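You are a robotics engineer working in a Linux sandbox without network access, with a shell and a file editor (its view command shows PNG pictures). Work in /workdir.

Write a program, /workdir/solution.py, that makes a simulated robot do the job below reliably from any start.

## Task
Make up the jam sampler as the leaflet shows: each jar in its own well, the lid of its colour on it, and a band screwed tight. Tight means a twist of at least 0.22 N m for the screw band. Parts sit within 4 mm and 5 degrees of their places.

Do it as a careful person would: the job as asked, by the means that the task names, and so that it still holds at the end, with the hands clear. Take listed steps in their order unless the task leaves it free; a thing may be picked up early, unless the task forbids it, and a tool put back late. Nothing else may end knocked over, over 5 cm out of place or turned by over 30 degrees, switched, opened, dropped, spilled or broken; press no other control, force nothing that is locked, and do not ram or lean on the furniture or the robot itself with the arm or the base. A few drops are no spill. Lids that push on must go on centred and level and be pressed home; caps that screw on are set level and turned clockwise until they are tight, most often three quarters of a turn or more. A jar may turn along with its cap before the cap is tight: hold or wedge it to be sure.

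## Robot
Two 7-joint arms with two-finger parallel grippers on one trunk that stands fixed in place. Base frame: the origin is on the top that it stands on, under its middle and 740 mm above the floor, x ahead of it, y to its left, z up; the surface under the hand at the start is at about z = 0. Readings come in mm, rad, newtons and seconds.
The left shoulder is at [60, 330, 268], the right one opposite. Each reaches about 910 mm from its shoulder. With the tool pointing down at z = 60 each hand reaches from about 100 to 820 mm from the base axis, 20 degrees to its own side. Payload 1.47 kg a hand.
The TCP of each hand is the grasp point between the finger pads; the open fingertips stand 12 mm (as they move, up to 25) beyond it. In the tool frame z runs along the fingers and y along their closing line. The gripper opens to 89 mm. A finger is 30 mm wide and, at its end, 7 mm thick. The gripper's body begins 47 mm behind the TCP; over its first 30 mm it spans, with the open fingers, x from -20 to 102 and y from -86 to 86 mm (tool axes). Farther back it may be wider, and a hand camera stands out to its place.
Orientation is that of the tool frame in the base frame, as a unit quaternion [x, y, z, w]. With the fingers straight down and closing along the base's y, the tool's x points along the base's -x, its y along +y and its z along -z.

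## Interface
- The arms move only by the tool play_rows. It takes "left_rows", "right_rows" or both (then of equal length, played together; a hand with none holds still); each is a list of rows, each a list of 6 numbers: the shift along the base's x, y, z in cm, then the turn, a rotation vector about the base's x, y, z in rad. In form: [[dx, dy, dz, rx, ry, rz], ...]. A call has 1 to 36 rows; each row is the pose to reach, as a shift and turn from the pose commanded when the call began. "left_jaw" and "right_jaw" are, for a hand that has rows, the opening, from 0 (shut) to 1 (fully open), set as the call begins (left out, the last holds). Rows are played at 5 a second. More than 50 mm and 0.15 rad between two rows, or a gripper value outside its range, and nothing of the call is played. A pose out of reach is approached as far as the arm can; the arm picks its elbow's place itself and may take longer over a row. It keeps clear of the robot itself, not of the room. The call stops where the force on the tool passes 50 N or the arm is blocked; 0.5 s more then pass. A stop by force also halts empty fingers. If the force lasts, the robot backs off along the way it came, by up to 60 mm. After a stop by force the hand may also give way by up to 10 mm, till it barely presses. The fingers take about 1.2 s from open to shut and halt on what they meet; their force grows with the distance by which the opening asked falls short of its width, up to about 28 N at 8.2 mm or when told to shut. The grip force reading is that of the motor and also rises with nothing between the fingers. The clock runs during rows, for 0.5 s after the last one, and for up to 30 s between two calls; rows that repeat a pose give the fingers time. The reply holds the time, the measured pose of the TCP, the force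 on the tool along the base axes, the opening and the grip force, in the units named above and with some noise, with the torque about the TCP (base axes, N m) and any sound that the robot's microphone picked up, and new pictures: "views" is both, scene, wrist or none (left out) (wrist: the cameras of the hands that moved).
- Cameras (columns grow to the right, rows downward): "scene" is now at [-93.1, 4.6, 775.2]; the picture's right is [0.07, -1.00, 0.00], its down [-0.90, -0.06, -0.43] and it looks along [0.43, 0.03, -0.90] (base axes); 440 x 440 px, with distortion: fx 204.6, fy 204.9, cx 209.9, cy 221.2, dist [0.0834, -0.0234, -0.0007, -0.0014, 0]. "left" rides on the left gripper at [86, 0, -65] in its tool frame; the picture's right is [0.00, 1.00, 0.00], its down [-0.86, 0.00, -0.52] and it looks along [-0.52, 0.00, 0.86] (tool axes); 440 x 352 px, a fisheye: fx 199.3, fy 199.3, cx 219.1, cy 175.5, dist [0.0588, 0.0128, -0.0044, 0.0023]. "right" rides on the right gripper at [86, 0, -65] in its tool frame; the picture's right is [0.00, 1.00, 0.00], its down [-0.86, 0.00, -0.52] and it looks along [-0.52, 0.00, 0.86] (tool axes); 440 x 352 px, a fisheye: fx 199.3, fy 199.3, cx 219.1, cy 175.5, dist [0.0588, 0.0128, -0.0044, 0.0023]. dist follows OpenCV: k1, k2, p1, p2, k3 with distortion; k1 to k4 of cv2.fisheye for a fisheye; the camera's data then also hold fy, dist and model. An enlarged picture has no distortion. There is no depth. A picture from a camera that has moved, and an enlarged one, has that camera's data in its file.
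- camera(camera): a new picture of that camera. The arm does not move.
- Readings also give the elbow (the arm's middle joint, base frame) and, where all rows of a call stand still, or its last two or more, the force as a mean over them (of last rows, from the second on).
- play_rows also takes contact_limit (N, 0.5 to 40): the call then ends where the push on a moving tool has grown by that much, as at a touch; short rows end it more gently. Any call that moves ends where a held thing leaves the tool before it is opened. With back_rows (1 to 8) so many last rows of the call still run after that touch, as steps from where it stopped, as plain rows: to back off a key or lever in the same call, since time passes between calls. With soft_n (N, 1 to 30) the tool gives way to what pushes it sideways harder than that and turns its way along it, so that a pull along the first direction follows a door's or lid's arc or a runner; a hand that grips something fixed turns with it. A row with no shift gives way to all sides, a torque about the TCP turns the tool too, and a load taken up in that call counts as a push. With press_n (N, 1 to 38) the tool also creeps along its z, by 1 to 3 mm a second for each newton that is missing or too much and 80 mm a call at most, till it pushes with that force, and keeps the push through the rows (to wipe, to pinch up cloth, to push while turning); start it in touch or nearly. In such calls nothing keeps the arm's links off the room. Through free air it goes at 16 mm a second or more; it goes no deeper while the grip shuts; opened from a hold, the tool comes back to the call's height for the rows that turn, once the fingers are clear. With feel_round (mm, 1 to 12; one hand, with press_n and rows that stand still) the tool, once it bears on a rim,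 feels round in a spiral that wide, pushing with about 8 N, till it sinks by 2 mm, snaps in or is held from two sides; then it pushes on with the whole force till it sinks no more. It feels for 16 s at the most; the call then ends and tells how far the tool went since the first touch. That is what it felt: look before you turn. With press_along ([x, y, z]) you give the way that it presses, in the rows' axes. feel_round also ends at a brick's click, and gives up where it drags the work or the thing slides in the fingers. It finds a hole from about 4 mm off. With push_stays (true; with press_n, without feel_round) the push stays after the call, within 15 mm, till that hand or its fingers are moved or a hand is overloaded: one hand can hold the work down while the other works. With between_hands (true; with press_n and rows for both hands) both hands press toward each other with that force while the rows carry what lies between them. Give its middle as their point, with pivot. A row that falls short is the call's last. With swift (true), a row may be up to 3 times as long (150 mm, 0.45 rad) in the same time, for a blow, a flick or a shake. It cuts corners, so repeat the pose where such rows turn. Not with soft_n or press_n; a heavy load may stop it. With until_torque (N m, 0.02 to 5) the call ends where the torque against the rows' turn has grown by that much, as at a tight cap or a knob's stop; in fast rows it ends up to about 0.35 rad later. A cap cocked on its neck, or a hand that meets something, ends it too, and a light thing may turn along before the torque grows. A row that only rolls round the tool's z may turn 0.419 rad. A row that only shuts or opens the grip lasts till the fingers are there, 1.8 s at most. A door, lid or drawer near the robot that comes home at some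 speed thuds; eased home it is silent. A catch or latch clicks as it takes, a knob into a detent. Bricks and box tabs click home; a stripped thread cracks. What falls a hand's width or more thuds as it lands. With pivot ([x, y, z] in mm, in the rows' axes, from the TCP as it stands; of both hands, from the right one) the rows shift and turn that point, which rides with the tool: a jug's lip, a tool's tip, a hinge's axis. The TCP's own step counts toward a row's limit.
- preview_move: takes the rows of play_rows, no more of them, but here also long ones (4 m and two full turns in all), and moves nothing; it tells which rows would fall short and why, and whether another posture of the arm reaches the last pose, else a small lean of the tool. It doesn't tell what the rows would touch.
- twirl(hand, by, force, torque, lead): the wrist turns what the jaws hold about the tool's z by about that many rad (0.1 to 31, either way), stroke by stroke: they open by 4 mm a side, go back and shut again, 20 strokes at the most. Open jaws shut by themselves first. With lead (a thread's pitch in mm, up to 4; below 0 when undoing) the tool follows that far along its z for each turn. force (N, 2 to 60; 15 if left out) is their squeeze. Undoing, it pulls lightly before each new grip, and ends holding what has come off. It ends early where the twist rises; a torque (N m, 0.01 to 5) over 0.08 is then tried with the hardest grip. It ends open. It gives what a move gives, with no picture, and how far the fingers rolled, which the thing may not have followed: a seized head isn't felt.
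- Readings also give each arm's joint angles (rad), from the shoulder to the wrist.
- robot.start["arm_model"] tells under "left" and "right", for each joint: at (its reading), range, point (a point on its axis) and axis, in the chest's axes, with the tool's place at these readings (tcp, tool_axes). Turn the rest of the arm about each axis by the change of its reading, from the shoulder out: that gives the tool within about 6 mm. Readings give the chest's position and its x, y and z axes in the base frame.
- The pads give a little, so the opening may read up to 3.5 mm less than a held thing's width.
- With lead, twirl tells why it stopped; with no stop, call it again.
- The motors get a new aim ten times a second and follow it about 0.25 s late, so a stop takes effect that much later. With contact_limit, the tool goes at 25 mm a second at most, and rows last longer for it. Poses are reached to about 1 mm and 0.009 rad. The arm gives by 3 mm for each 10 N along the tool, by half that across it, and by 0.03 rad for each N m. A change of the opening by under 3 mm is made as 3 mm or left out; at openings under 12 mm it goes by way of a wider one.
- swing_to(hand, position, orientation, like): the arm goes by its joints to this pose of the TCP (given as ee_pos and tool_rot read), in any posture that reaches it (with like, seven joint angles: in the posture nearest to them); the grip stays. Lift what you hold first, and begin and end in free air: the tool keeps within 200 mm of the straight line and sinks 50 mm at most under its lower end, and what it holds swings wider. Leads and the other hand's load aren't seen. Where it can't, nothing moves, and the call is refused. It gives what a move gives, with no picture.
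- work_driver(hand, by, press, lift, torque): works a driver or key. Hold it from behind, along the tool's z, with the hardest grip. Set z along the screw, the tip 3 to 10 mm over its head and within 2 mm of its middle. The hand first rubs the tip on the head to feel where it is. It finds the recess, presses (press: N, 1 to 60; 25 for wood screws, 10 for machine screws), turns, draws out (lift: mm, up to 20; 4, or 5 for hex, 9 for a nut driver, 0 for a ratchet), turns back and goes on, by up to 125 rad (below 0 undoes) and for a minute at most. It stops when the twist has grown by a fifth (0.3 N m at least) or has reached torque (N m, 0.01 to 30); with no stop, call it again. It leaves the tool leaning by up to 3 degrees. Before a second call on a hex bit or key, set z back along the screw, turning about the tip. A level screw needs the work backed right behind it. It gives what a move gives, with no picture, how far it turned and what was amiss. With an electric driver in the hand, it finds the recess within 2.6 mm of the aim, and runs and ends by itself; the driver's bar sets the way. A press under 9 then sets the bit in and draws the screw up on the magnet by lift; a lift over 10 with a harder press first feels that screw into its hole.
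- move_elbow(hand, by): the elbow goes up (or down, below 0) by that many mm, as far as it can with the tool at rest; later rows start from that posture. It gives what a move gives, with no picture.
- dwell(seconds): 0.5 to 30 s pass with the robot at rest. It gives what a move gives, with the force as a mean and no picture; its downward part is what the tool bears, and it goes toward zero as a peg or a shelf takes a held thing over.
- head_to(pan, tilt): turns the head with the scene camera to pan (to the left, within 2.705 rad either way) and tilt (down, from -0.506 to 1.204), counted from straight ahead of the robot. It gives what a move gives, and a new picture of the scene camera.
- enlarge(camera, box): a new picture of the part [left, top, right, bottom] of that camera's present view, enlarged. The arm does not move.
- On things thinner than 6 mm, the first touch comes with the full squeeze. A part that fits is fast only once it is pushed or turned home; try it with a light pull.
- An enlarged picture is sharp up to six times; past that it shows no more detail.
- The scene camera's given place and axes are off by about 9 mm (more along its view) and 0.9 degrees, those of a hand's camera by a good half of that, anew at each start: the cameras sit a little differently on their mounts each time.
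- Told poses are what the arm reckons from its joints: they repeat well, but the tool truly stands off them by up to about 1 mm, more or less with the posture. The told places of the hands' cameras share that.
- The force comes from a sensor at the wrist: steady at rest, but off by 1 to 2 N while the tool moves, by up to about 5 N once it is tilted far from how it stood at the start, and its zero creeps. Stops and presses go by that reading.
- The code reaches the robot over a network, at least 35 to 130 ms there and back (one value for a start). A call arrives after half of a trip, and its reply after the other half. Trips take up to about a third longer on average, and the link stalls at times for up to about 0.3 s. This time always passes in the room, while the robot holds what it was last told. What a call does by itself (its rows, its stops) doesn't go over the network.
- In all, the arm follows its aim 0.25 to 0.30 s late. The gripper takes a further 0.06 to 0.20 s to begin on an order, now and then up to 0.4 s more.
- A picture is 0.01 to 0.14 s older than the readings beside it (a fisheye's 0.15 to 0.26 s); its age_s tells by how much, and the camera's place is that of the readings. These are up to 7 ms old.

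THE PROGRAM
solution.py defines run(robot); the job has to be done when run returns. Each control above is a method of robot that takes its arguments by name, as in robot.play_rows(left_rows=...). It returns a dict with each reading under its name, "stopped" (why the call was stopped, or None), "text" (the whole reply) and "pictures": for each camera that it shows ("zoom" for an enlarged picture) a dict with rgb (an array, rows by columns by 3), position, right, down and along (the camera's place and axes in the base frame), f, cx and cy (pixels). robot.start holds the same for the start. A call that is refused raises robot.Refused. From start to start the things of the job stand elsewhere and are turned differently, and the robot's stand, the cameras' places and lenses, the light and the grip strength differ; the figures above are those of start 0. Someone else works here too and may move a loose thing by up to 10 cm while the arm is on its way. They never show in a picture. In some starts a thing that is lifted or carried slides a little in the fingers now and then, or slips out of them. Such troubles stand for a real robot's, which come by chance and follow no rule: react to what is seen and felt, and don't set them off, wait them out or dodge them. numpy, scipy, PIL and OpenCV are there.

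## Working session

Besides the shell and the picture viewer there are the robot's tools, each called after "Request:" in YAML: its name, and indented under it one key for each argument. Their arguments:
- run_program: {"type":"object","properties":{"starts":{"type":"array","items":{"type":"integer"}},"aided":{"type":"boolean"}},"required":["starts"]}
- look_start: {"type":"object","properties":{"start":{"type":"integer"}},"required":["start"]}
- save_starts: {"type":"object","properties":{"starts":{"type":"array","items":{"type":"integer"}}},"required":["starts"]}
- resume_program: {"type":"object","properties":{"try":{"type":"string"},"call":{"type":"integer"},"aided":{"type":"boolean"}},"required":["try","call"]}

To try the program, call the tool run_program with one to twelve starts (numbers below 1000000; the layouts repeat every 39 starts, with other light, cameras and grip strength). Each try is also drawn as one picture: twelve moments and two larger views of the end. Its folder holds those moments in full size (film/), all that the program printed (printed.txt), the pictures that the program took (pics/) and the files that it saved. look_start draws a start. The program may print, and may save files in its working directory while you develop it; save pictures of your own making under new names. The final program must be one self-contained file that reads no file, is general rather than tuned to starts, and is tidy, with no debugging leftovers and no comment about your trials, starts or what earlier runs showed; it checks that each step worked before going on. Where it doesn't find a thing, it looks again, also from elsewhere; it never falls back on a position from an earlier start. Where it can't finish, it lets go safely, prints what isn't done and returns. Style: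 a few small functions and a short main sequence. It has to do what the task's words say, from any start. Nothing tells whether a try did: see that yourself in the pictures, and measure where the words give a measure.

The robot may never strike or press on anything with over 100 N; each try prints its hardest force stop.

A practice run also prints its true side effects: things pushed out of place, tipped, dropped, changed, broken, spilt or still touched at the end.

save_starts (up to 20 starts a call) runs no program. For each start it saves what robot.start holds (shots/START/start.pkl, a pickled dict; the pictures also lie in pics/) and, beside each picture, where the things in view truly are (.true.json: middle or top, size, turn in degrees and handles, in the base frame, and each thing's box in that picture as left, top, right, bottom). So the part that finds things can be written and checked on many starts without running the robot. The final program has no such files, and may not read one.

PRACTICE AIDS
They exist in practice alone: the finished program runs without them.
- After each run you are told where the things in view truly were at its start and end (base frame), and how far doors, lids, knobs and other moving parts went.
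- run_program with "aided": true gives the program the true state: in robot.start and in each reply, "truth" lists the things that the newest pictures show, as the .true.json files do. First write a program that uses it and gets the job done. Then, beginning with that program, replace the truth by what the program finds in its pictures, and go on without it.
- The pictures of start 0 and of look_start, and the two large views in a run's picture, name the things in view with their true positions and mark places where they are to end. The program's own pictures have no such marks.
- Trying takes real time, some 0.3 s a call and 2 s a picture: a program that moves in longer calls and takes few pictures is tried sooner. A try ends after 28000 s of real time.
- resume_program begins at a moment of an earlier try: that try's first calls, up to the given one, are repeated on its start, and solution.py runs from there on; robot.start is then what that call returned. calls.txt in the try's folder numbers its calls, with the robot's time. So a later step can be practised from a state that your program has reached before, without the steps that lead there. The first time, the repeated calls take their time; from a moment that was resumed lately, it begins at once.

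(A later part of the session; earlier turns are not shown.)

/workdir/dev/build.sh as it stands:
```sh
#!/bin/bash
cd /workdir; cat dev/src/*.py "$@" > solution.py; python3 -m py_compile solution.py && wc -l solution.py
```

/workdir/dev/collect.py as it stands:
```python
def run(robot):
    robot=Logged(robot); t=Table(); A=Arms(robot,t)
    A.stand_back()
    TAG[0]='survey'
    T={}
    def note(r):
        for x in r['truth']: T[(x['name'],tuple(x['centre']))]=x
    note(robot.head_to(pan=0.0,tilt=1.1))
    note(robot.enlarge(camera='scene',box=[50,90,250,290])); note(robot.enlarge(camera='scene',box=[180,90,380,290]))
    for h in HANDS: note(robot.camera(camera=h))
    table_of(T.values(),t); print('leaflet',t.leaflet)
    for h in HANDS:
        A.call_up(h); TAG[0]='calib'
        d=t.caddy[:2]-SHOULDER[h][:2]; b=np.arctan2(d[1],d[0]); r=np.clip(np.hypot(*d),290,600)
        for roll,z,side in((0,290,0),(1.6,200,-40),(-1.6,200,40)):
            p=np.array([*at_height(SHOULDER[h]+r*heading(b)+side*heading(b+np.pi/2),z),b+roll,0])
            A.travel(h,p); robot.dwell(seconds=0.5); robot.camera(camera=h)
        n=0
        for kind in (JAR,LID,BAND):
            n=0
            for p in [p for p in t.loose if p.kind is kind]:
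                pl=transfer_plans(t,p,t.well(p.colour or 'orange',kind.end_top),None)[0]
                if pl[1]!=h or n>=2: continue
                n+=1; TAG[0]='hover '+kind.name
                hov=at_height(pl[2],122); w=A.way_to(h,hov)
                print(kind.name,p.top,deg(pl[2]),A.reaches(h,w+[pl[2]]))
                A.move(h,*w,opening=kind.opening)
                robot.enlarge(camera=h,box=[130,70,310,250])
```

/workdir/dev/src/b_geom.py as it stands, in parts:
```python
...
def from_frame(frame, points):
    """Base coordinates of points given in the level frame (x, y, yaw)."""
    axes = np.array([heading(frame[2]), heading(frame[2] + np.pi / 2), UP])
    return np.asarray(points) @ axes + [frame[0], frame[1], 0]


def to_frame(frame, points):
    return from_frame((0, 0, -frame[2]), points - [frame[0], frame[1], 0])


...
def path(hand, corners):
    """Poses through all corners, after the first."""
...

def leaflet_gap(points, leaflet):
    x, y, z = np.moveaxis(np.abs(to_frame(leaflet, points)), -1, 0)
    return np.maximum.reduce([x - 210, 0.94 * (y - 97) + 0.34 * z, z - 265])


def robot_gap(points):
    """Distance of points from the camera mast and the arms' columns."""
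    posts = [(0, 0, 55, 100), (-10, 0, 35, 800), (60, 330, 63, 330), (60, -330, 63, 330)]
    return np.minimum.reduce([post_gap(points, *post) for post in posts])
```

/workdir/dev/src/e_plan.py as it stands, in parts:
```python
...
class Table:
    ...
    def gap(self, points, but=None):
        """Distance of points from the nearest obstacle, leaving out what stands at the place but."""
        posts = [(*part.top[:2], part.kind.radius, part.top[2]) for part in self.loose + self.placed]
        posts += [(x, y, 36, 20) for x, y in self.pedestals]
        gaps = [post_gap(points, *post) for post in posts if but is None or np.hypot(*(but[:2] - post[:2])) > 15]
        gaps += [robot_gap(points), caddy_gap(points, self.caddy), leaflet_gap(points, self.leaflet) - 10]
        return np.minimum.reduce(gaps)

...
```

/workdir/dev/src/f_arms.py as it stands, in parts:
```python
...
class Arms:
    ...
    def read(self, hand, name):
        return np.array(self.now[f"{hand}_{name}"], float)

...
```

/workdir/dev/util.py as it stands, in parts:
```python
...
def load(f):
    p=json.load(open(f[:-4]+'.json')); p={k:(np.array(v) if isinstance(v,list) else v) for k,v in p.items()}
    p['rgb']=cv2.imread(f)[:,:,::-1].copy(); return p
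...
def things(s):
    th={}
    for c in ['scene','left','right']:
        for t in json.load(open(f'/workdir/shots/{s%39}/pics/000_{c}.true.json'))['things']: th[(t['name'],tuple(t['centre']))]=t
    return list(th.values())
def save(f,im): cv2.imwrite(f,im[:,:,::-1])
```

View /workdir/view/a.png

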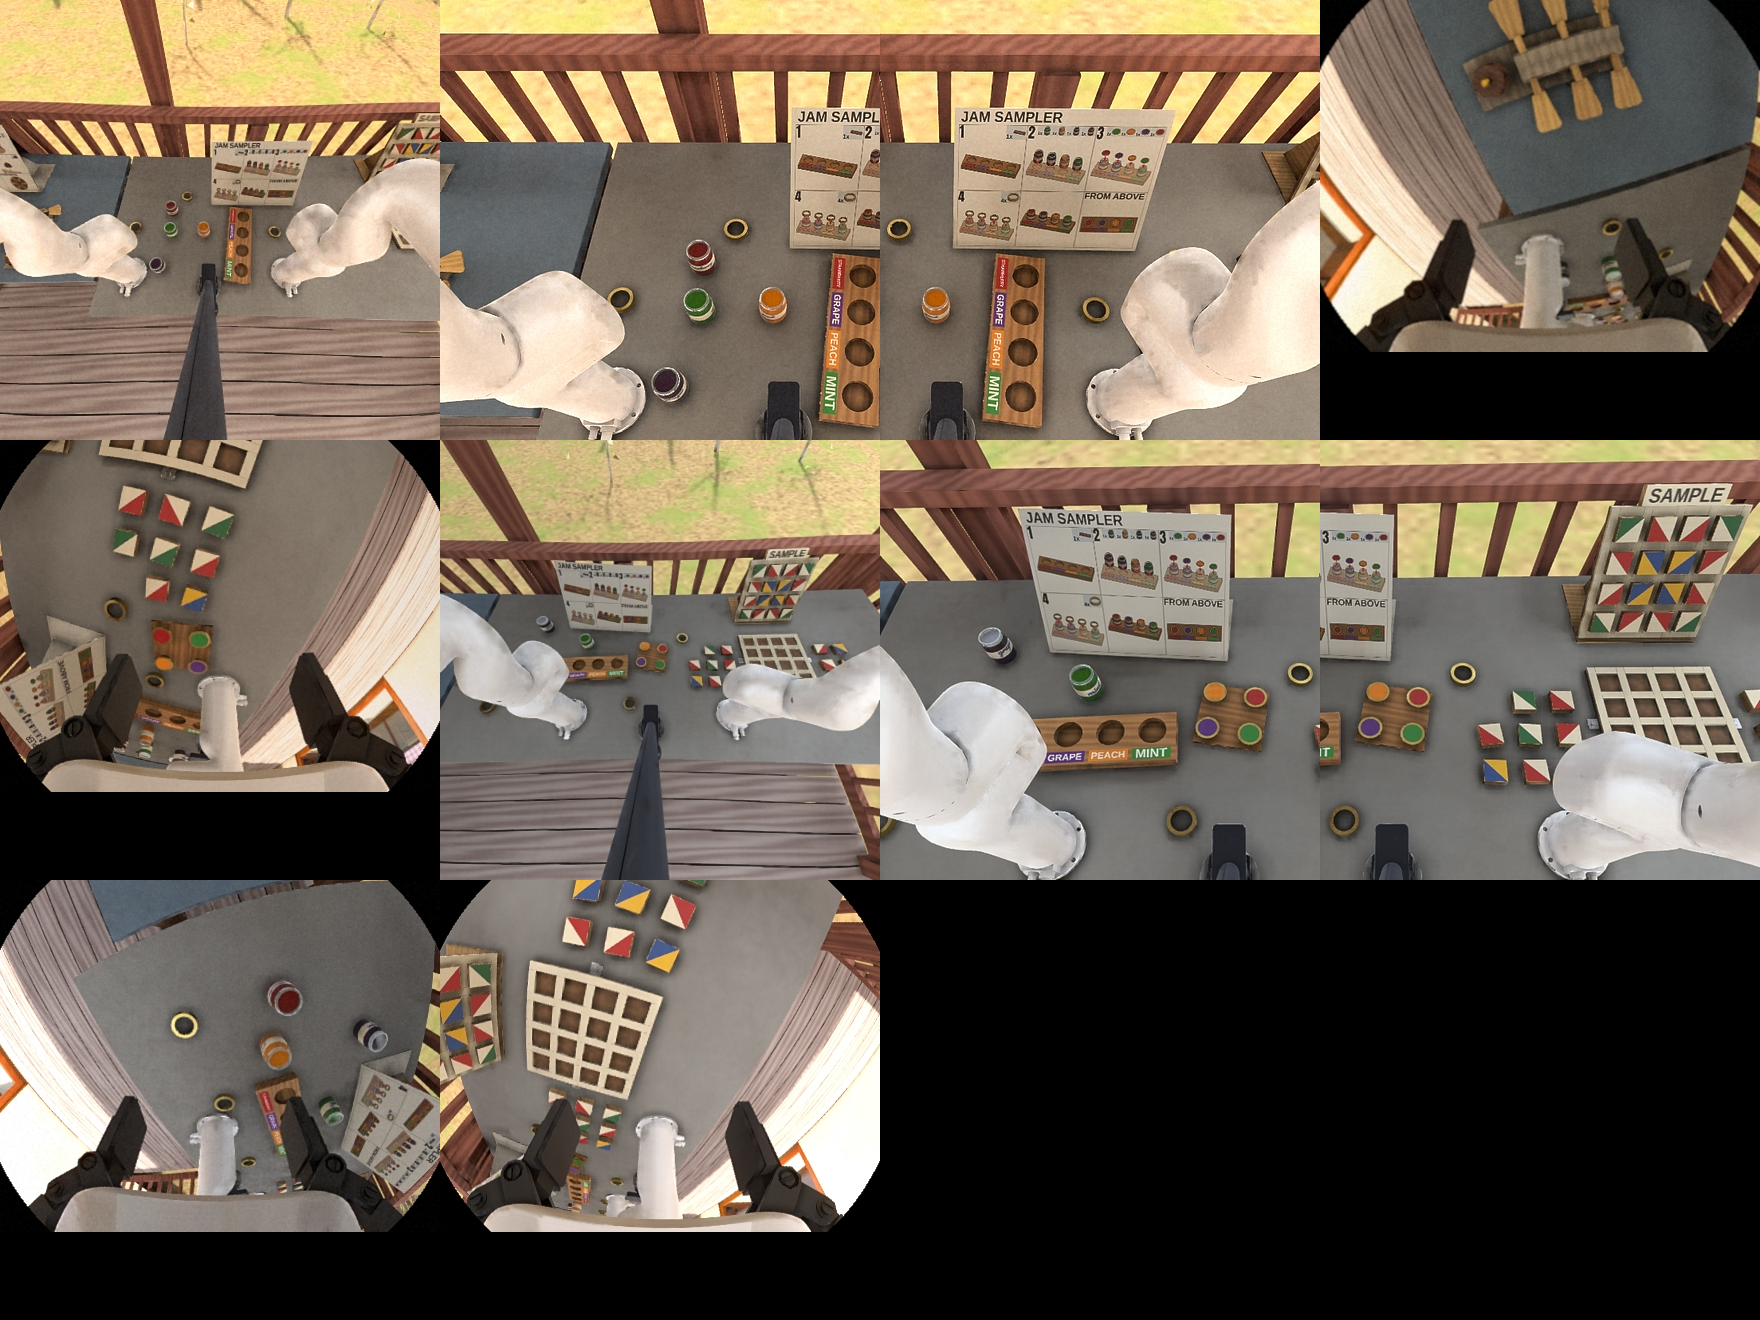

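```bash
cd /workdir; cat > dev/src/c_view.py <<'E'
# ---------------------------------------------------------------- cameras

class View:
    """A picture with its camera's place; error is how that camera sits off on its mount, grey its tint."""

    def __init__(self, picture, error=np.zeros(6), grey=np.ones(3)):
        self.picture = picture
        self.rgb = picture["rgb"].astype(np.float32) / np.float32(grey)
        self.set_error(error)

    def set_error(self, error):
        told = np.array([self.picture[name] for name in ("right", "down", "along")], float).T
        self.origin = np.array(self.picture["position"], float) + told @ error[:3]
        self.axes = told @ Rotation.from_rotvec(error[3:]).as_matrix()

    def project(self, points):
        lens = self.picture
        x, y, z = np.moveaxis((points - self.origin) @ self.axes, -1, 0)
        if lens.get("model") == "fisheye":
            off_axis = np.maximum(np.hypot(x, y), 1e-9)
            angle = np.arctan2(off_axis, z)
            scale = angle * np.polyval([*lens["dist"][::-1], 1], angle**2) / off_axis
        else:
            scale = 1 / np.maximum(z, 1e-3)
            if "dist" in lens:
                square = np.minimum((x * x + y * y) * scale**2, 3)
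                scale = scale * (1 + lens["dist"][0] * square + lens["dist"][1] * square**2)
        return np.stack([lens["cx"] + lens["f"] * x * scale, lens["cy"] + lens.get("fy", lens["f"]) * y * scale], -1)

    def sample(self, points, image=None):
        """The picture's values at points in space; 0 outside it."""
        image = self.rgb if image is None else image
        pixels = self.project(points).astype(np.float32).reshape(-1, 2)
        padded = np.pad(pixels, ((0, -len(pixels) % 1024), (0, 0))).reshape(-1, 1024, 2)
        values = cv2.remap(image, padded, None, cv2.INTER_LINEAR).reshape(-1, *image.shape[2:])
        return values[:len(pixels)].reshape(*points.shape[:-1], *image.shape[2:])


def grid(*axes):
    return np.stack(np.meshgrid(*axes, indexing="ij"), -1).reshape(-1, len(axes)).astype(float)


def best_frame(score, xs, ys, yaws):
    """The level frame (x, y, yaw) with the highest score(places, yaw), and that score."""
    places = grid(xs, ys, [0])
    scores = np.array([score(places[:, None], yaw) for yaw in yaws])
    i, j = np.unravel_index(scores.argmax(), scores.shape)
    return np.append(places[j, :2], yaws[i]), scores.max()


E
cat > dev/src/d_find.py <<'E'
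# ---------------------------------------------------------------- finding things

def find_leaflet(view):
    """The frame of the leaflet, a pale sheet that leans back, and how clear its outline is."""
    def outline(margin):
        half, low, high = 210 + margin, -margin / 282, 1 + margin / 282
        points = np.vstack([grid(np.linspace(-190, 190, 9), [low, high]), grid([-half, half], np.linspace(0.07, 0.93, 6))])
        return np.column_stack([points[:, 0], 96.5 * (points[:, 1] - 1), 265 * points[:, 1]])

    def score(places, yaw):
        inner, outer = (view.sample(places + from_frame((0, 0, yaw), outline(margin)), pale) for margin in (-9, 9))
        return np.tanh((inner - outer) / (0.1 * (inner + outer) + 1e-3)).mean(1)

    pale = cv2.morphologyEx(view.rgb.min(-1), cv2.MORPH_CLOSE, np.ones((3, 3)))
    return best_frame(score, np.arange(480, 760, 7), np.arange(-450, 450, 7), np.radians(np.arange(-117, -62, 3)))


E
cat > dev/env.py <<'E'
import sys,time,glob,pickle,json; sys.path.insert(0,'/workdir/dev')
from util import things,load,save
exec(''.join(open(f).read() for f in sorted(glob.glob('/workdir/dev/src/*.py')))+open('/workdir/dev/dbg.py').read())
def rd(f):
    L=[]
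    with open(f if f.endswith('pkl') else f'/workdir/runs/{f}/log.pkl','rb') as g:
        while True:
            try: p=pickle.load(g)
            except EOFError: return L
            p['rgb']=cv2.imdecode(np.frombuffer(p.pop('png'),np.uint8),1)[:,:,::-1].copy(); L.append(p)
def montage(f,ims,cols):
    h=max(i.shape[0] for i in ims); w=max(i.shape[1] for i in ims); rows=-(-len(ims)//cols)
    M=np.zeros((rows*h,cols*w,3),np.uint8)
    for k,i in enumerate(ims):
        if i.ndim==2: i=np.dstack([i]*3)
        M[k//cols*h:k//cols*h+i.shape[0],k%cols*w:k%cols*w+i.shape[1]]=np.clip(i,0,255)
    save(f,M)
E
cat > dev/t2.py <<'E'
from env import *
for r in('016_start3','016_start7'):
    t=time.time(); f,s=find_leaflet(View(rd(r)[0])); print(r,f[:2],np.degrees(f[2]),s,time.time()-t)
for s in range(39):
    f,sc=find_leaflet(View(load(f'/workdir/shots/{s}/pics/000_scene.png')))
    print(s,f[:2],round(np.degrees(f[2])),round(sc,2),[(t['centre'][:2],t['yaw']) for t in things(s) if 'sampler leaflet' in t['name']],[(t['name'],t['centre'],t['size']) for t in things(s) if t['foot_top_z'][1]>90 and 'sampler leaflet' not in t['name']])
E
cd dev; python3 t2.py
```

```text
016_start3 [ 669. -212.] -90.0 0.5688686 0.36527395248413086
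016_start7 [599. 208.] -87.0 0.6174862 0.3769376277923584
0 [662.  61.] -93 0.65 [([631.0, 49.0], -97.0)] []
1 [662. -23.] -99 0.62 [([647.0, -38.0], -98.0)] []
2 [ 641. -170.] -93 0.54 [] []
3 [ 543. -219.] -99 0.59 [] []
4 [ 655. -219.] -93 0.61 [] []
5 [592. 208.] -93 0.8 [([605.0, 205.0], -94.0)] []
6 [ 641. -149.] -90 0.53 [([624.0, -160.0], -91.0)] []
7 [606. 201.] -90 0.59 [([587.0, 208.0], -94.0)] []
8 [ 690. -135.] -90 0.57 [([585.0, -141.0], -85.0)] []
9 [655.  12.] -90 0.5 [([652.0, 16.0], -89.0)] []
10 [ 655. -289.] -102 0.55 [] []
11 [697.  19.] -75 0.56 [([590.0, -9.0], -74.0)] []
12 [564. -23.] -90 0.57 [([586.0, -93.0], -93.0)] []
13 [557.  12.] -87 0.61 [([569.0, 13.0], -85.0)] []
14 [ 725. -177.] -96 0.65 [([612.0, -78.0], -94.0)] []
15 [648. -93.] -90 0.7 [([647.0, -93.0], -95.0)] []
16 [704. 222.] -84 0.63 [([614.0, 169.0], -89.0)] []
17 [ 739. -198.] -90 0.53 [([632.0, -51.0], -95.0)] []
18 [ 669. -107.] -93 0.68 [([656.0, -93.0], -93.0)] []
19 [ 662. -121.] -90 0.73 [([644.0, -123.0], -88.0)] []
20 [ 718. -163.] -93 0.51 [([632.0, -140.0], -99.0)] []
21 [592. -51.] -102 0.63 [([614.0, -53.0], -103.0)] []
22 [655. -37.] -81 0.51 [([650.0, -81.0], -92.0)] []
23 [627.   5.] -93 0.71 [([627.0, -4.0], -93.0)] []
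24 [669.  75.] -96 0.6 [([573.0, 91.0], -92.0)] []
25 [641. -37.] -87 0.51 [([627.0, -28.0], -91.0)] []
26 [655. 124.] -96 0.62 [([630.0, 107.0], -93.0)] []
27 [ 662. -198.] -81 0.48 [([649.0, -209.0], -85.0)] []
28 [522.  47.] -108 0.49 [([650.0, -2.0], -98.0)] []
29 [655. 201.] -78 0.64 [([644.0, 210.0], -85.0)] []
30 [676.  82.] -105 0.53 [([632.0, 84.0], -95.0)] []
31 [620.  82.] -99 0.67 [([619.0, 78.0], -98.0)] []
32 [ 557. -198.] -78 0.59 [([581.0, -198.0], -79.0)] []
33 [ 592. -100.] -81 0.51 [([588.0, -118.0], -85.0)] []
34 [613. -79.] -84 0.62 [([618.0, -76.0], -79.0)] []
35 [655. 124.] -84 0.7 [([630.0, 116.0], -83.0)] []
36 [662. -86.] -93 0.66 [([643.0, -98.0], -94.0)] []
37 [ 718. -359.] -93 0.57 [] []
38 [634.  89.] -87 0.66 [([622.0, 79.0], -87.0)] []
```

```bash
cd /workdir/dev; cat > t3.py <<'E'
from env import *
ims=[]
L=rd('016_start7')
for p,s in [(L[1],7),(L[3],7)]+[(load(f'/workdir/shots/{s}/pics/000_scene.png'),s) for s in (0,8,24,14)]:
    t=[t for t in things(s) if 'sampler leaflet' in t['name']][0]; f=[*t['centre'][:2],np.radians(t['yaw'])]
    v=View(p); im=cv2.resize(p['rgb'],None,fx=2,fy=2)
    for sg in (-1,1):
        P=v.project(from_frame(f,[[-210,96.5*sg,0],[210,96.5*sg,0],[210,0,265],[-210,0,265]]))
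        cv2.polylines(im,[np.int32(P*2+.5)],True,(255,0,255) if sg<0 else (0,255,255),1)
    c=np.int32(P.mean(0)*2); c=np.clip(c,250,np.array(im.shape[1::-1])-250); ims.append(im[c[1]-250:c[1]+250,c[0]-250:c[0]+250])
montage('../view/a.png',ims,3)
E
python3 t3.py
```

```text
(no output)
```

View /workdir/view/a.png

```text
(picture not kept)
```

```bash
cd /workdir/dev; cat > t3.py <<'E'
from env import *
ims=[]
L=rd('016_start7')
for p,s in [(L[1],7),(L[3],7)]+[(load(f'/workdir/shots/{s}/pics/000_scene.png'),s) for s in (0,8,24,14)]:
    t=[t for t in things(s) if 'sampler leaflet' in t['name']][0]; f=[*t['centre'][:2],np.radians(t['yaw'])]
    v=View(p); im=cv2.resize(p['rgb'],None,fx=2,fy=2)
    P=v.project(from_frame(f,[[-210,-96,0],[210,-96,0],[210,57,265],[-210,57,265]]))
    cv2.polylines(im,[np.int32(P*2+.5)],True,(255,0,255),1)
    c=np.int32(P.mean(0)*2); c=np.clip(c,250,np.array(im.shape[1::-1])-250); ims.append(im[c[1]-180:c[1]+180,c[0]-250:c[0]+250])
montage('../view/a.png',ims,3)
E
python3 t3.py
```

```text
(no output)
```

View /workdir/view/a.png

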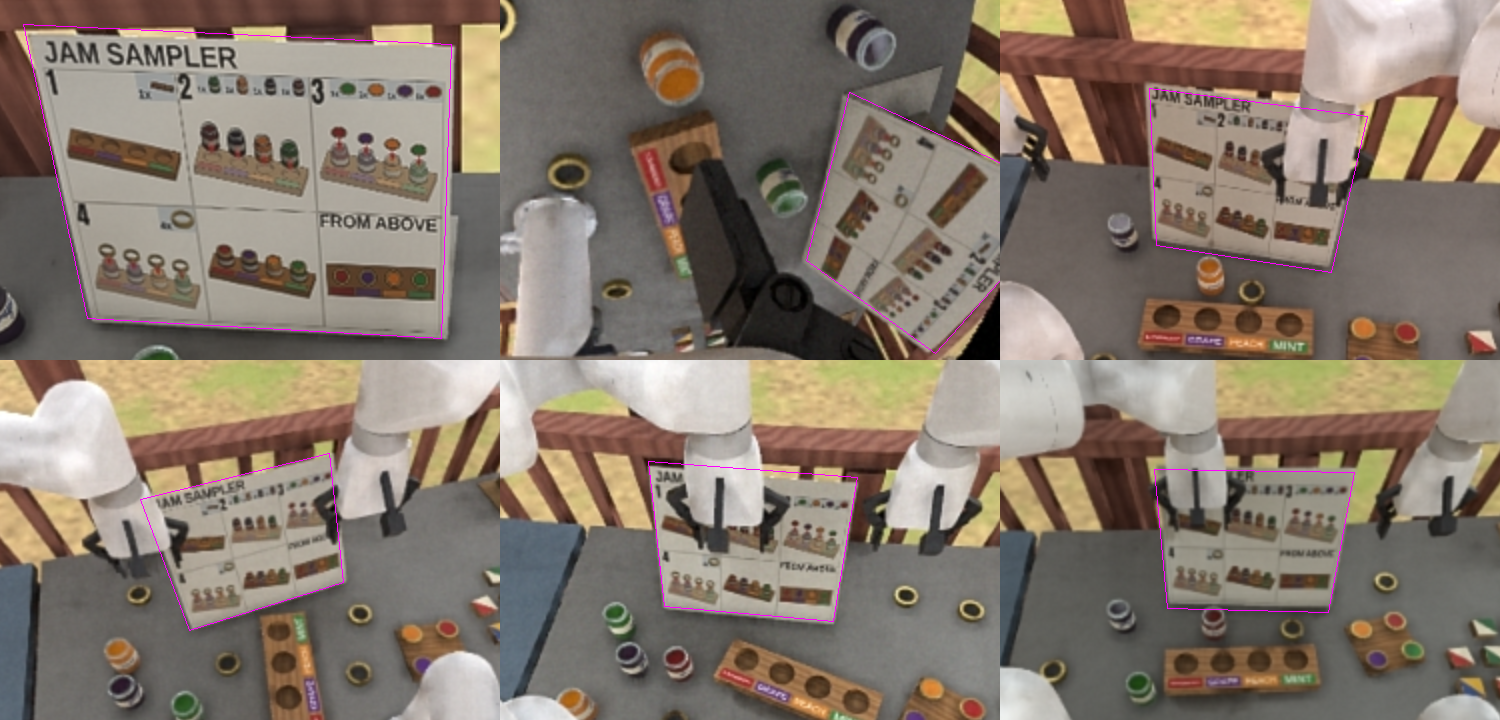

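```bash
cd /workdir/dev; python3 - <<'E'
f='src/d_find.py'; s=open(f).read()
s=s.replace('margin / 282','margin / 306').replace('96.5 * (points[:, 1] - 1)','153 * points[:, 1] - 96')
s=s.replace("cv2.morphologyEx(view.rgb.min(-1), cv2.MORPH_CLOSE, np.ones((3, 3)))","np.maximum(2 * view.rgb.min(-1) - view.rgb.max(-1), 0)")
open(f,'w').write(s)
f='src/b_geom.py'; s=open(f).read()
a=s.index('def leaflet_gap'); b=s.index('def robot_gap')
s=s[:a]+'''def leaflet_gap(points, leaflet):
    x, y, z = np.moveaxis(to_frame(leaflet, points), -1, 0)
    return np.maximum.reduce([np.abs(x) - 210, 0.5 * z - 0.866 * (y + 96), z - 265])


def neighbours_gap(points, leaflet):
    """Distance of points from the back of the table on both sides, where other jobs have their tall things."""
    return np.maximum.reduce([480 - np.abs(points[..., 1] - leaflet[1]), 480 - points[..., 0], points[..., 2] - 320])


'''+s[b:]
open(f,'w').write(s)
f='src/e_plan.py'; s=open(f).read()
s=s.replace("leaflet_gap(points, self.leaflet) - 10]","leaflet_gap(points, self.leaflet) - 15,\n                 neighbours_gap(points, self.leaflet)]")
open(f,'w').write(s)
f='collect.py'; s=open(f).read()
s=s.replace("note(robot.head_to(pan=0.0,tilt=1.1))","r=robot.head_to(pan=0.0,tilt=1.1); note(r); t.leaflet,sc=find_leaflet(View(r['pictures']['scene']))").replace("print('leaflet',t.leaflet)","print('leaflet',t.leaflet,np.degrees(t.leaflet[2]),sc)")
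open(f,'w').write(s)
E
python3 t2.py; ./build.sh dev/dbg.py dev/collect.py
```

```text
016_start3 [ 592. -212.] -87.0 0.888197 0.4204275608062744
016_start7 [578. 201.] -93.0 0.9730949 0.32462000846862793
0 [648.  61.] -99 0.85 [([631.0, 49.0], -97.0)] []
1 [669. -23.] -96 0.86 [([647.0, -38.0], -98.0)] []
2 [ 634. -177.] -99 0.88 [] []
3 [ 494. -212.] -93 0.97 [] []
4 [ 655. -219.] -90 0.78 [] []
5 [592. 215.] -93 0.88 [([605.0, 205.0], -94.0)] []
6 [ 641. -156.] -93 0.92 [([624.0, -160.0], -91.0)] []
7 [585. 201.] -93 0.89 [([587.0, 208.0], -94.0)] []
8 [ 585. -149.] -87 0.78 [([585.0, -141.0], -85.0)] []
9 [662.  12.] -90 0.88 [([652.0, 16.0], -89.0)] []
10 [ 613. -268.] -90 0.69 [] []
11 [606.  -9.] -75 0.83 [([590.0, -9.0], -74.0)] []
12 [550. -72.] -93 0.66 [([586.0, -93.0], -93.0)] []
13 [571.  12.] -87 0.89 [([569.0, 13.0], -85.0)] []
14 [620. -79.] -93 0.79 [([612.0, -78.0], -94.0)] []
15 [634. -86.] -96 0.79 [([647.0, -93.0], -95.0)] []
16 [606. 194.] -87 0.86 [([614.0, 169.0], -89.0)] []
17 [655.  -2.] -96 0.73 [([632.0, -51.0], -95.0)] []
18 [ 683. -121.] -93 0.78 [([656.0, -93.0], -93.0)] []
19 [ 655. -128.] -90 0.76 [([644.0, -123.0], -88.0)] []
20 [ 627. -135.] -99 0.8 [([632.0, -140.0], -99.0)] []
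21 [585. -44.] -102 0.74 [([614.0, -53.0], -103.0)] []
22 [641. -79.] -90 0.72 [([650.0, -81.0], -92.0)] []
23 [641.   5.] -90 0.77 [([627.0, -4.0], -93.0)] []
24 [564.  89.] -90 0.89 [([573.0, 91.0], -92.0)] []
25 [627. -37.] -90 0.92 [([627.0, -28.0], -91.0)] []
26 [641. 124.] -93 0.9 [([630.0, 107.0], -93.0)] []
27 [ 669. -205.] -87 0.85 [([649.0, -209.0], -85.0)] []
28 [662.  12.] -96 0.85 [([650.0, -2.0], -98.0)] []
29 [641. 194.] -87 0.92 [([644.0, 210.0], -85.0)] []
30 [634. 103.] -93 0.73 [([632.0, 84.0], -95.0)] []
31 [613.  82.] -99 0.87 [([619.0, 78.0], -98.0)] []
32 [ 557. -205.] -78 0.85 [([581.0, -198.0], -79.0)] []
33 [ 585. -107.] -84 0.81 [([588.0, -118.0], -85.0)] []
34 [606. -72.] -81 0.81 [([618.0, -76.0], -79.0)] []
35 [655. 124.] -84 0.79 [([630.0, 116.0], -83.0)] []
36 [655. -86.] -93 0.77 [([643.0, -98.0], -94.0)] []
37 [ 613. -170.] -90 0.85 [] []
38 [620.  89.] -87 0.91 [([622.0, 79.0], -87.0)] []
511 solution.py
```

Request:
run_program:
  starts: [3,7]
  aided: true

```text
start 3: the program ran to its end; ended at 96 s after 53 calls; force stops 0; side effects: none; picture: runs/017_start3/film.png
truly, at the start (base frame, mm): jam caddy middle [195.0, -139.0, 14.0], turned 173.0 degrees; strawberry jam jar middle [362.0, 185.0, 35.0], turned -90.0 degrees; red flat lid middle [250.0, -493.0, 22.0], turned -169.0 degrees; grape jam jar middle [83.0, 215.0, 35.0], turned 118.0 degrees; purple flat lid middle [146.0, -424.0, 22.0], turned -169.0 degrees; peach jam jar middle [248.0, 25.0, 35.0], turned 70.0 degrees; orange flat lid middle [232.0, -407.0, 22.0], turned -169.0 degrees; mint jam jar middle [245.0, 177.0, 35.0], turned -164.0 degrees; green flat lid middle [164.0, -510.0, 22.0], turned -169.0 degrees; screw band middle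 [249.0, -313.0, 7.0], turned -5.0 degrees; screw band middle [370.0, -521.0, 7.0], turned 8.0 degrees; screw band middle [271.0, 353.0, 7.0], turned 143.0 degrees; screw band middle [455.0, 117.0, 7.0], turned -120.0 degrees; green and cream tile middle [200.0, -762.0, 10.0], turned -92.0 degrees; red and cream tile middle [200.0, -682.0, 10.0], turned -89.0 degrees; blue and yellow tile middle [200.0, -602.0, 10.0], turned -92.0 degrees
truly, at the end (base frame, mm): jam caddy middle [195.0, -139.0, 14.0], turned 173.0 degrees; strawberry jam jar middle [362.0, 185.0, 35.0], turned -90.0 degrees; red flat lid middle [250.0, -493.0, 22.0], turned -169.0 degrees; grape jam jar middle [83.0, 215.0, 35.0], turned 118.0 degrees; purple flat lid middle [146.0, -424.0, 22.0], turned -169.0 degrees; peach jam jar middle [248.0, 25.0, 35.0], turned 70.0 degrees; orange flat lid middle [232.0, -407.0, 22.0], turned -169.0 degrees; mint jam jar middle [245.0, 177.0, 35.0], turned -164.0 degrees; green flat lid middle [164.0, -510.0, 22.0], turned -169.0 degrees; screw band middle [249.0, -313.0, 7.0], turned -5.0 degrees; screw band middle [370.0, -521.0, 7.0], turned 8.0 degrees; screw band middle [271.0, 353.0, 7.0], turned 143.0 degrees; screw band middle [455.0, 117.0, 7.0], turned -120.0 degrees; red and cream tile middle [280.0, -602.0, 10.0], turned -85.0 degrees; green and cream tile middle [360.0, -682.0, 10.0], turned 89.0 degrees; green and cream tile middle [280.0, -682.0, 10.0], turned -94.0 degrees
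 0.] True
  #20 t40 l n22 [361.5 185.1 121.5] -30/-0.0 F [0.2 0.1 0.2] Tz 0.0 w 74.1 q [-1.7  0.5  2.2  2.6 -0.5  0.9  0.3] left_jaw=0.83 
jar [ 83. 215.  70.] [ 83.4 212.8  62.5 -80.   38. ] True
  #23 t44 l n16 [ 83.9 212.6 122.3] -80/37.9 F [ 0.5 -0.9  3.2] Tz 0.01 w 74.1 q [-1.2  0.5  2.6  2.8 -0.2  1.5  0.2] left_jaw=0.83 
band [271. 353.  14.] [270.8 353.   28.4  10.   15. ] True
  #26 t49 l n19 [271.  352.7 122.1] 10/15.3 F [-0.1  0.2  0.9] Tz 0.0 w 70.0 q [-2.2  1.   2.1  2.8 -0.7  1.4  0.7] left_jaw=0.79 
band [455. 117.  14.] [455.  117.   25.3 -30.    0. ] True
  #29 t54 l n18 [454.7 116.7 121.8] -30/-0.4 F [ 0.1 -0.1  0. ] Tz 0.0 w 70.0 q [-0.8  0.3  1.3  2.3 -0.4  0.8  0.3] left_jaw=0.79 
  #31 t61 l n32 [186.1 710.1 319.9] 72/0.2 F [ 0.  -0.1  0. ] Tz -0.01 w 70.0 q [-2.7  1.1  2.1  2.  -0.9  1.8  0.8]  
  #32 t66 r n22 [226.6 -93.6 289.9] 55/-0.2 F [ 0.3  0.1 -0.2] Tz 0.0 w 88.8 q [ 0.  -0.9  0.6  2.4  0.5  1.5 -0.5]  
  #33 t67 r n0 [227.5 -93.5 289.7] 55/-0.2 F [ 0.1 -0.1 -0.2] Tz 0.0 w 88.8 q [ 0.  -0.9  0.6  2.4  0.5  1.5 -0.5] seconds=0.50 
  #35 t70 r n13 [ 260.5 -115.6  199.9] 146/0.1 F [ 0.  -0.1 -0.2] Tz 0.0 w 88.8 q [ 0.4 -0.6  0.4  2.6  0.3  1.1 -2. ]  
  #36 t71 r n0 [ 260.5 -115.5  200.2] 146/0.1 F [ 0.   0.1 -0.1] Tz -0.01 w 88.8 q [ 0.4 -0.7  0.4  2.6  0.3  1.1 -2. ] seconds=0.50 
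  #38 t76 r n23 [199.7 -72.6 200.5] -26/-0.2 F [ 0.   0.1 -0.1] Tz 0.01 w 88.8 q [-0.1 -1.2  0.9  2.6  0.8  1.5  0.7]  
  #39 t77 r n2 [194.2 -70.7 199.8] -37/0.4 F [ 0.2  0.  -0.2] Tz 0.01 w 88.8 q [-0.2 -1.2  0.9  2.6  0.9  1.6  0.9]  
  #40 t78 r n0 [194.3 -70.6 199.9] -37/0.4 F [ 0.2  0.  -0.1] Tz 0.01 w 88.8 q [-0.2 -1.2  0.9  2.6  0.9  1.6  0.9] seconds=0.50 
lid [ 250. -493.   24.] [ 250. -493.   41.  -40.    0.] True
  #43 t83 r n17 [ 250.3 -492.9  122.1] -40/-0.2 F [ 0.   0.  -0.1] Tz 0.0 w 65.9 q [-1.  -0.7  0.3  2.9  0.2  0.9 -0.2] right_jaw=0.74 
lid [ 146. -424.   24.] [ 145.6 -426.2   45.5 -100.    38. ] True
  #46 t87 r n17 [ 145.7 -425.3  121.9] -100/38.0 F [1. 0. 0.] Tz 0.1 w 65.9 q [-1.4 -0.6  0.1  2.9  0.3  1.4  0.3] right_jaw=0.74 
band [ 249. -313.   14.] [ 248.8 -313.    28.4   10.    15. ] True
  #49 t92 r n22 [ 248.4 -313.5  122.3] 10/15.3 F [ 0.2 -0.1  0. ] Tz 0.0 w 70.0 q [-0.5 -0.8  0.6  2.9  0.4  1.2 -0.4] right_jaw=0.79 
band [ 370. -521.   14.] [ 369.9 -520.9   28.4  -40.    15. ] True
  #52 t96 r n15 [ 370.3 -521.1  121.5] -40/15.0 F [ 0.6 -0.2 -0.4] Tz 0.01 w 70.0 q [-1.   0.   0.5  2.3  0.   1.1  0.1] right_jaw=0.79

start 7: the program ran to its end; ended at 96 s after 59 calls; force stops 0; side effects: none; picture: runs/017_start7/film.png
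truly, at the start (base frame, mm): jam caddy middle [265.0, 287.0, 14.0], turned -87.0 degrees; strawberry jam jar middle [305.0, 673.0, 35.0], turned -142.0 degrees; red flat lid middle [366.0, -55.0, 22.0], turned 171.0 degrees; grape jam jar middle [501.0, 532.0, 35.0], turned -23.0 degrees; purple flat lid middle [294.0, 46.0, 22.0], turned 171.0 degrees; peach jam jar middle [268.0, 564.0, 35.0], turned 67.0 degrees; orange flat lid middle [381.0, 32.0, 22.0], turned 171.0 degrees; mint jam jar middle [398.0, 311.0, 35.0], turned -37.0 degrees; green flat lid middle [279.0, -41.0, 22.0], turned 171.0 degrees; screw band middle [435.0, -158.0, 7.0], turned -121.0 degrees; screw band middle [104.0, 90.0, 7.0], turned -7.0 degrees; screw band middle [114.0, 430.0, 7.0], turned -70.0 degrees; screw band middle [102.0, 668.0, 7.0], turned 173.0 degrees; lid rest middle [330.0, -5.0, 10.0], turned -99.0 degrees; sampler leaflet middle [587.0, 208.0, 133.0], turned -94.0 degrees; red and cream tile middle [280.0, -202.0, 10.0], turned -85.0 degrees
truly, at the end (base frame, mm): jam caddy middle [265.0, 287.0, 14.0], turned -87.0 degrees; strawberry jam jar middle [305.0, 673.0, 35.0], turned -142.0 degrees; red flat lid middle [366.0, -55.0, 22.0], turned 171.0 degrees; grape jam jar middle [501.0, 532.0, 35.0], turned -23.0 degrees; purple flat lid middle [294.0, 46.0, 22.0], turned 171.0 degrees; peach jam jar middle [268.0, 564.0, 35.0], turned 67.0 degrees; orange flat lid middle [381.0, 32.0, 22.0], turned 171.0 degrees; mint jam jar middle [398.0, 311.0, 35.0], turned -37.0 degrees; green flat lid middle [279.0, -41.0, 22.0], turned 171.0 degrees; screw band middle [435.0, -158.0, 7.0], turned -121.0 degrees; screw band middle [104.0, 90.0, 7.0], turned -7.0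 degrees; screw band middle [114.0, 430.0, 7.0], turned -70.0 degrees; screw band middle [102.0, 668.0, 7.0], turned 173.0 degrees; lid rest middle [330.0, -5.0, 10.0], turned -99.0 degrees; blue and yellow tile middle [200.0, -202.0, 10.0], turned -92.0 degrees; red and cream tile middle [280.0, -202.0, 10.0], turned -85.0 degrees
 
lid [366. -55.  24.] [365.9 -54.9  44.1 -50.   15. ] True
  #26 t49 l n29 [365.8 -54.9 121.4] -50/14.7 F [ 0.1 -0.2  0.6] Tz 0.0 w 66.0 q [ 0.2  0.5  0.8  1.8 -0.4  1.3  0.3] left_jaw=0.74 
lid [294.  46.  24.] [293.9  46.1  44.1 -50.   15. ] True
  #29 t52 l n10 [294.1  46.1 121.8] -50/15.1 F [ 0.3 -0.4  0.7] Tz 0.01 w 66.0 q [-0.1  0.   1.   2.3 -0.   1.1  0. ] left_jaw=0.74 
band [114. 430.  14.] [115.1 431.9  29.8  60.   38. ] True
  #32 t58 l n25 [115.1 431.4 122.1] 60/38.0 F [ 1.1 -0.2 -0.8] Tz -0.1 w 70.0 q [-1.  -0.5 -0.   2.8 -0.   1.4  0. ] left_jaw=0.79 
band [102. 668.  14.] [102.  668.   25.3  80.    0. ] True
  #35 t62 l n14 [101.6 669.  122.3] 80/-0.0 F [ 0.1 -0.1  0. ] Tz 0.0 w 70.0 q [-1.2 -0.3 -0.2  2.6 -0.1  0.8  0. ] left_jaw=0.79 
  #37 t64 l n9 [187.5 708.6 319.9] 72/-0.4 F [-0.6 -0.7  0.3] Tz -0.01 w 70.0 q [-1.1 -0.3 -0.1  2.1 -0.   1.3  0. ]  
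  #38 t72 r n36 [249.7 239.5 327.8] 72/0.4 F [-0.1  0.5  0.2] Tz 0.01 w 88.8 q [ 0.9  0.5  0.6  1.1 -0.3  1.6  0.2]  
  #39 t73 r n2 [249.7 239.5 322.6] 72/0.4 F [ 0.1  0.4 -0.1] Tz 0.01 w 88.8 q [ 0.9  0.5  0.6  1.1 -0.3  1.6  0.2]  
  #40 t74 r n0 [249.6 239.5 322.6] 72/0.4 F [ 0.   0.6 -0.1] Tz 0.01 w 88.8 q [ 0.9  0.5  0.6  1.1 -0.3  1.6  0.2] seconds=0.50 
  #42 t77 r n13 [277.2 229.9 231.9] 139/0.0 F [ 0.2  0.5 -0.1] Tz 0.01 w 88.8 q [ 0.6  0.6  0.8  1.4 -0.4  1.3 -1. ]  
  #43 t78 r n0 [277.3 230.  232.2] 139/-0.0 F [ 0.1  0.4 -0.1] Tz 0.01 w 88.8 q [ 0.6  0.6  0.8  1.4 -0.4  1.3 -1. ] seconds=0.50 
  #45 t80 r n22 [256.6 237.6 222.4] 89/0.1 F [ 0.2  0.4 -0.1] Tz 0.01 w 88.8 q [ 0.8  0.5  0.6  1.4 -0.3  1.3 -0.1]  
  #46 t81 r n0 [256.6 237.6 222.4] 89/0.1 F [ 0.2  0.4 -0.1] Tz 0.01 w 88.8 q [ 0.8  0.5  0.6  1.4 -0.3  1.3 -0.1] seconds=0.50 
lid [381.  32.  24.] [381.  32.  41.  40.   0.] True
  #49 t85 r n11 [381.2  32.3 122.4] 40/-0.3 F [0.2 0.5 0. ] Tz 0.01 w 66.0 q [ 0.4  0.2  0.4  2.1 -0.1  0.8  0.2] right_jaw=0.74 
lid [279. -41.  24.] [279. -41.  41.  40.   0.] True
  #52 t88 r n11 [278.6 -40.9 121.6] 40/0.1 F [-0.1  0.3  0.1] Tz 0.0 w 66.0 q [ 0.4 -0.2  0.5  2.6  0.1  0.8  0.1] right_jaw=0.74 
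band [ 435. -158.   14.] [ 435.  -158.    25.3   20.     0. ] True
  #55 t91 r n12 [ 435.3 -158.   121.8] 20/0.1 F [0.  0.5 0.2] Tz 0.01 w 70.0 q [ 0.2 -0.   0.2  2.4  0.   0.8  0.1] right_jaw=0.79 
band [104.  90.  14.] [104.   90.   25.3  80.    0. ] True
  #58 t96 r n18 [104.1  90.5 122.3] 80/0.2 F [-0.1  0.5  0.2] Tz 0.0 w 70.0 q [ 0.7  0.   0.8  2.4 -0.   0.8  0.1] right_jaw=0.79
```

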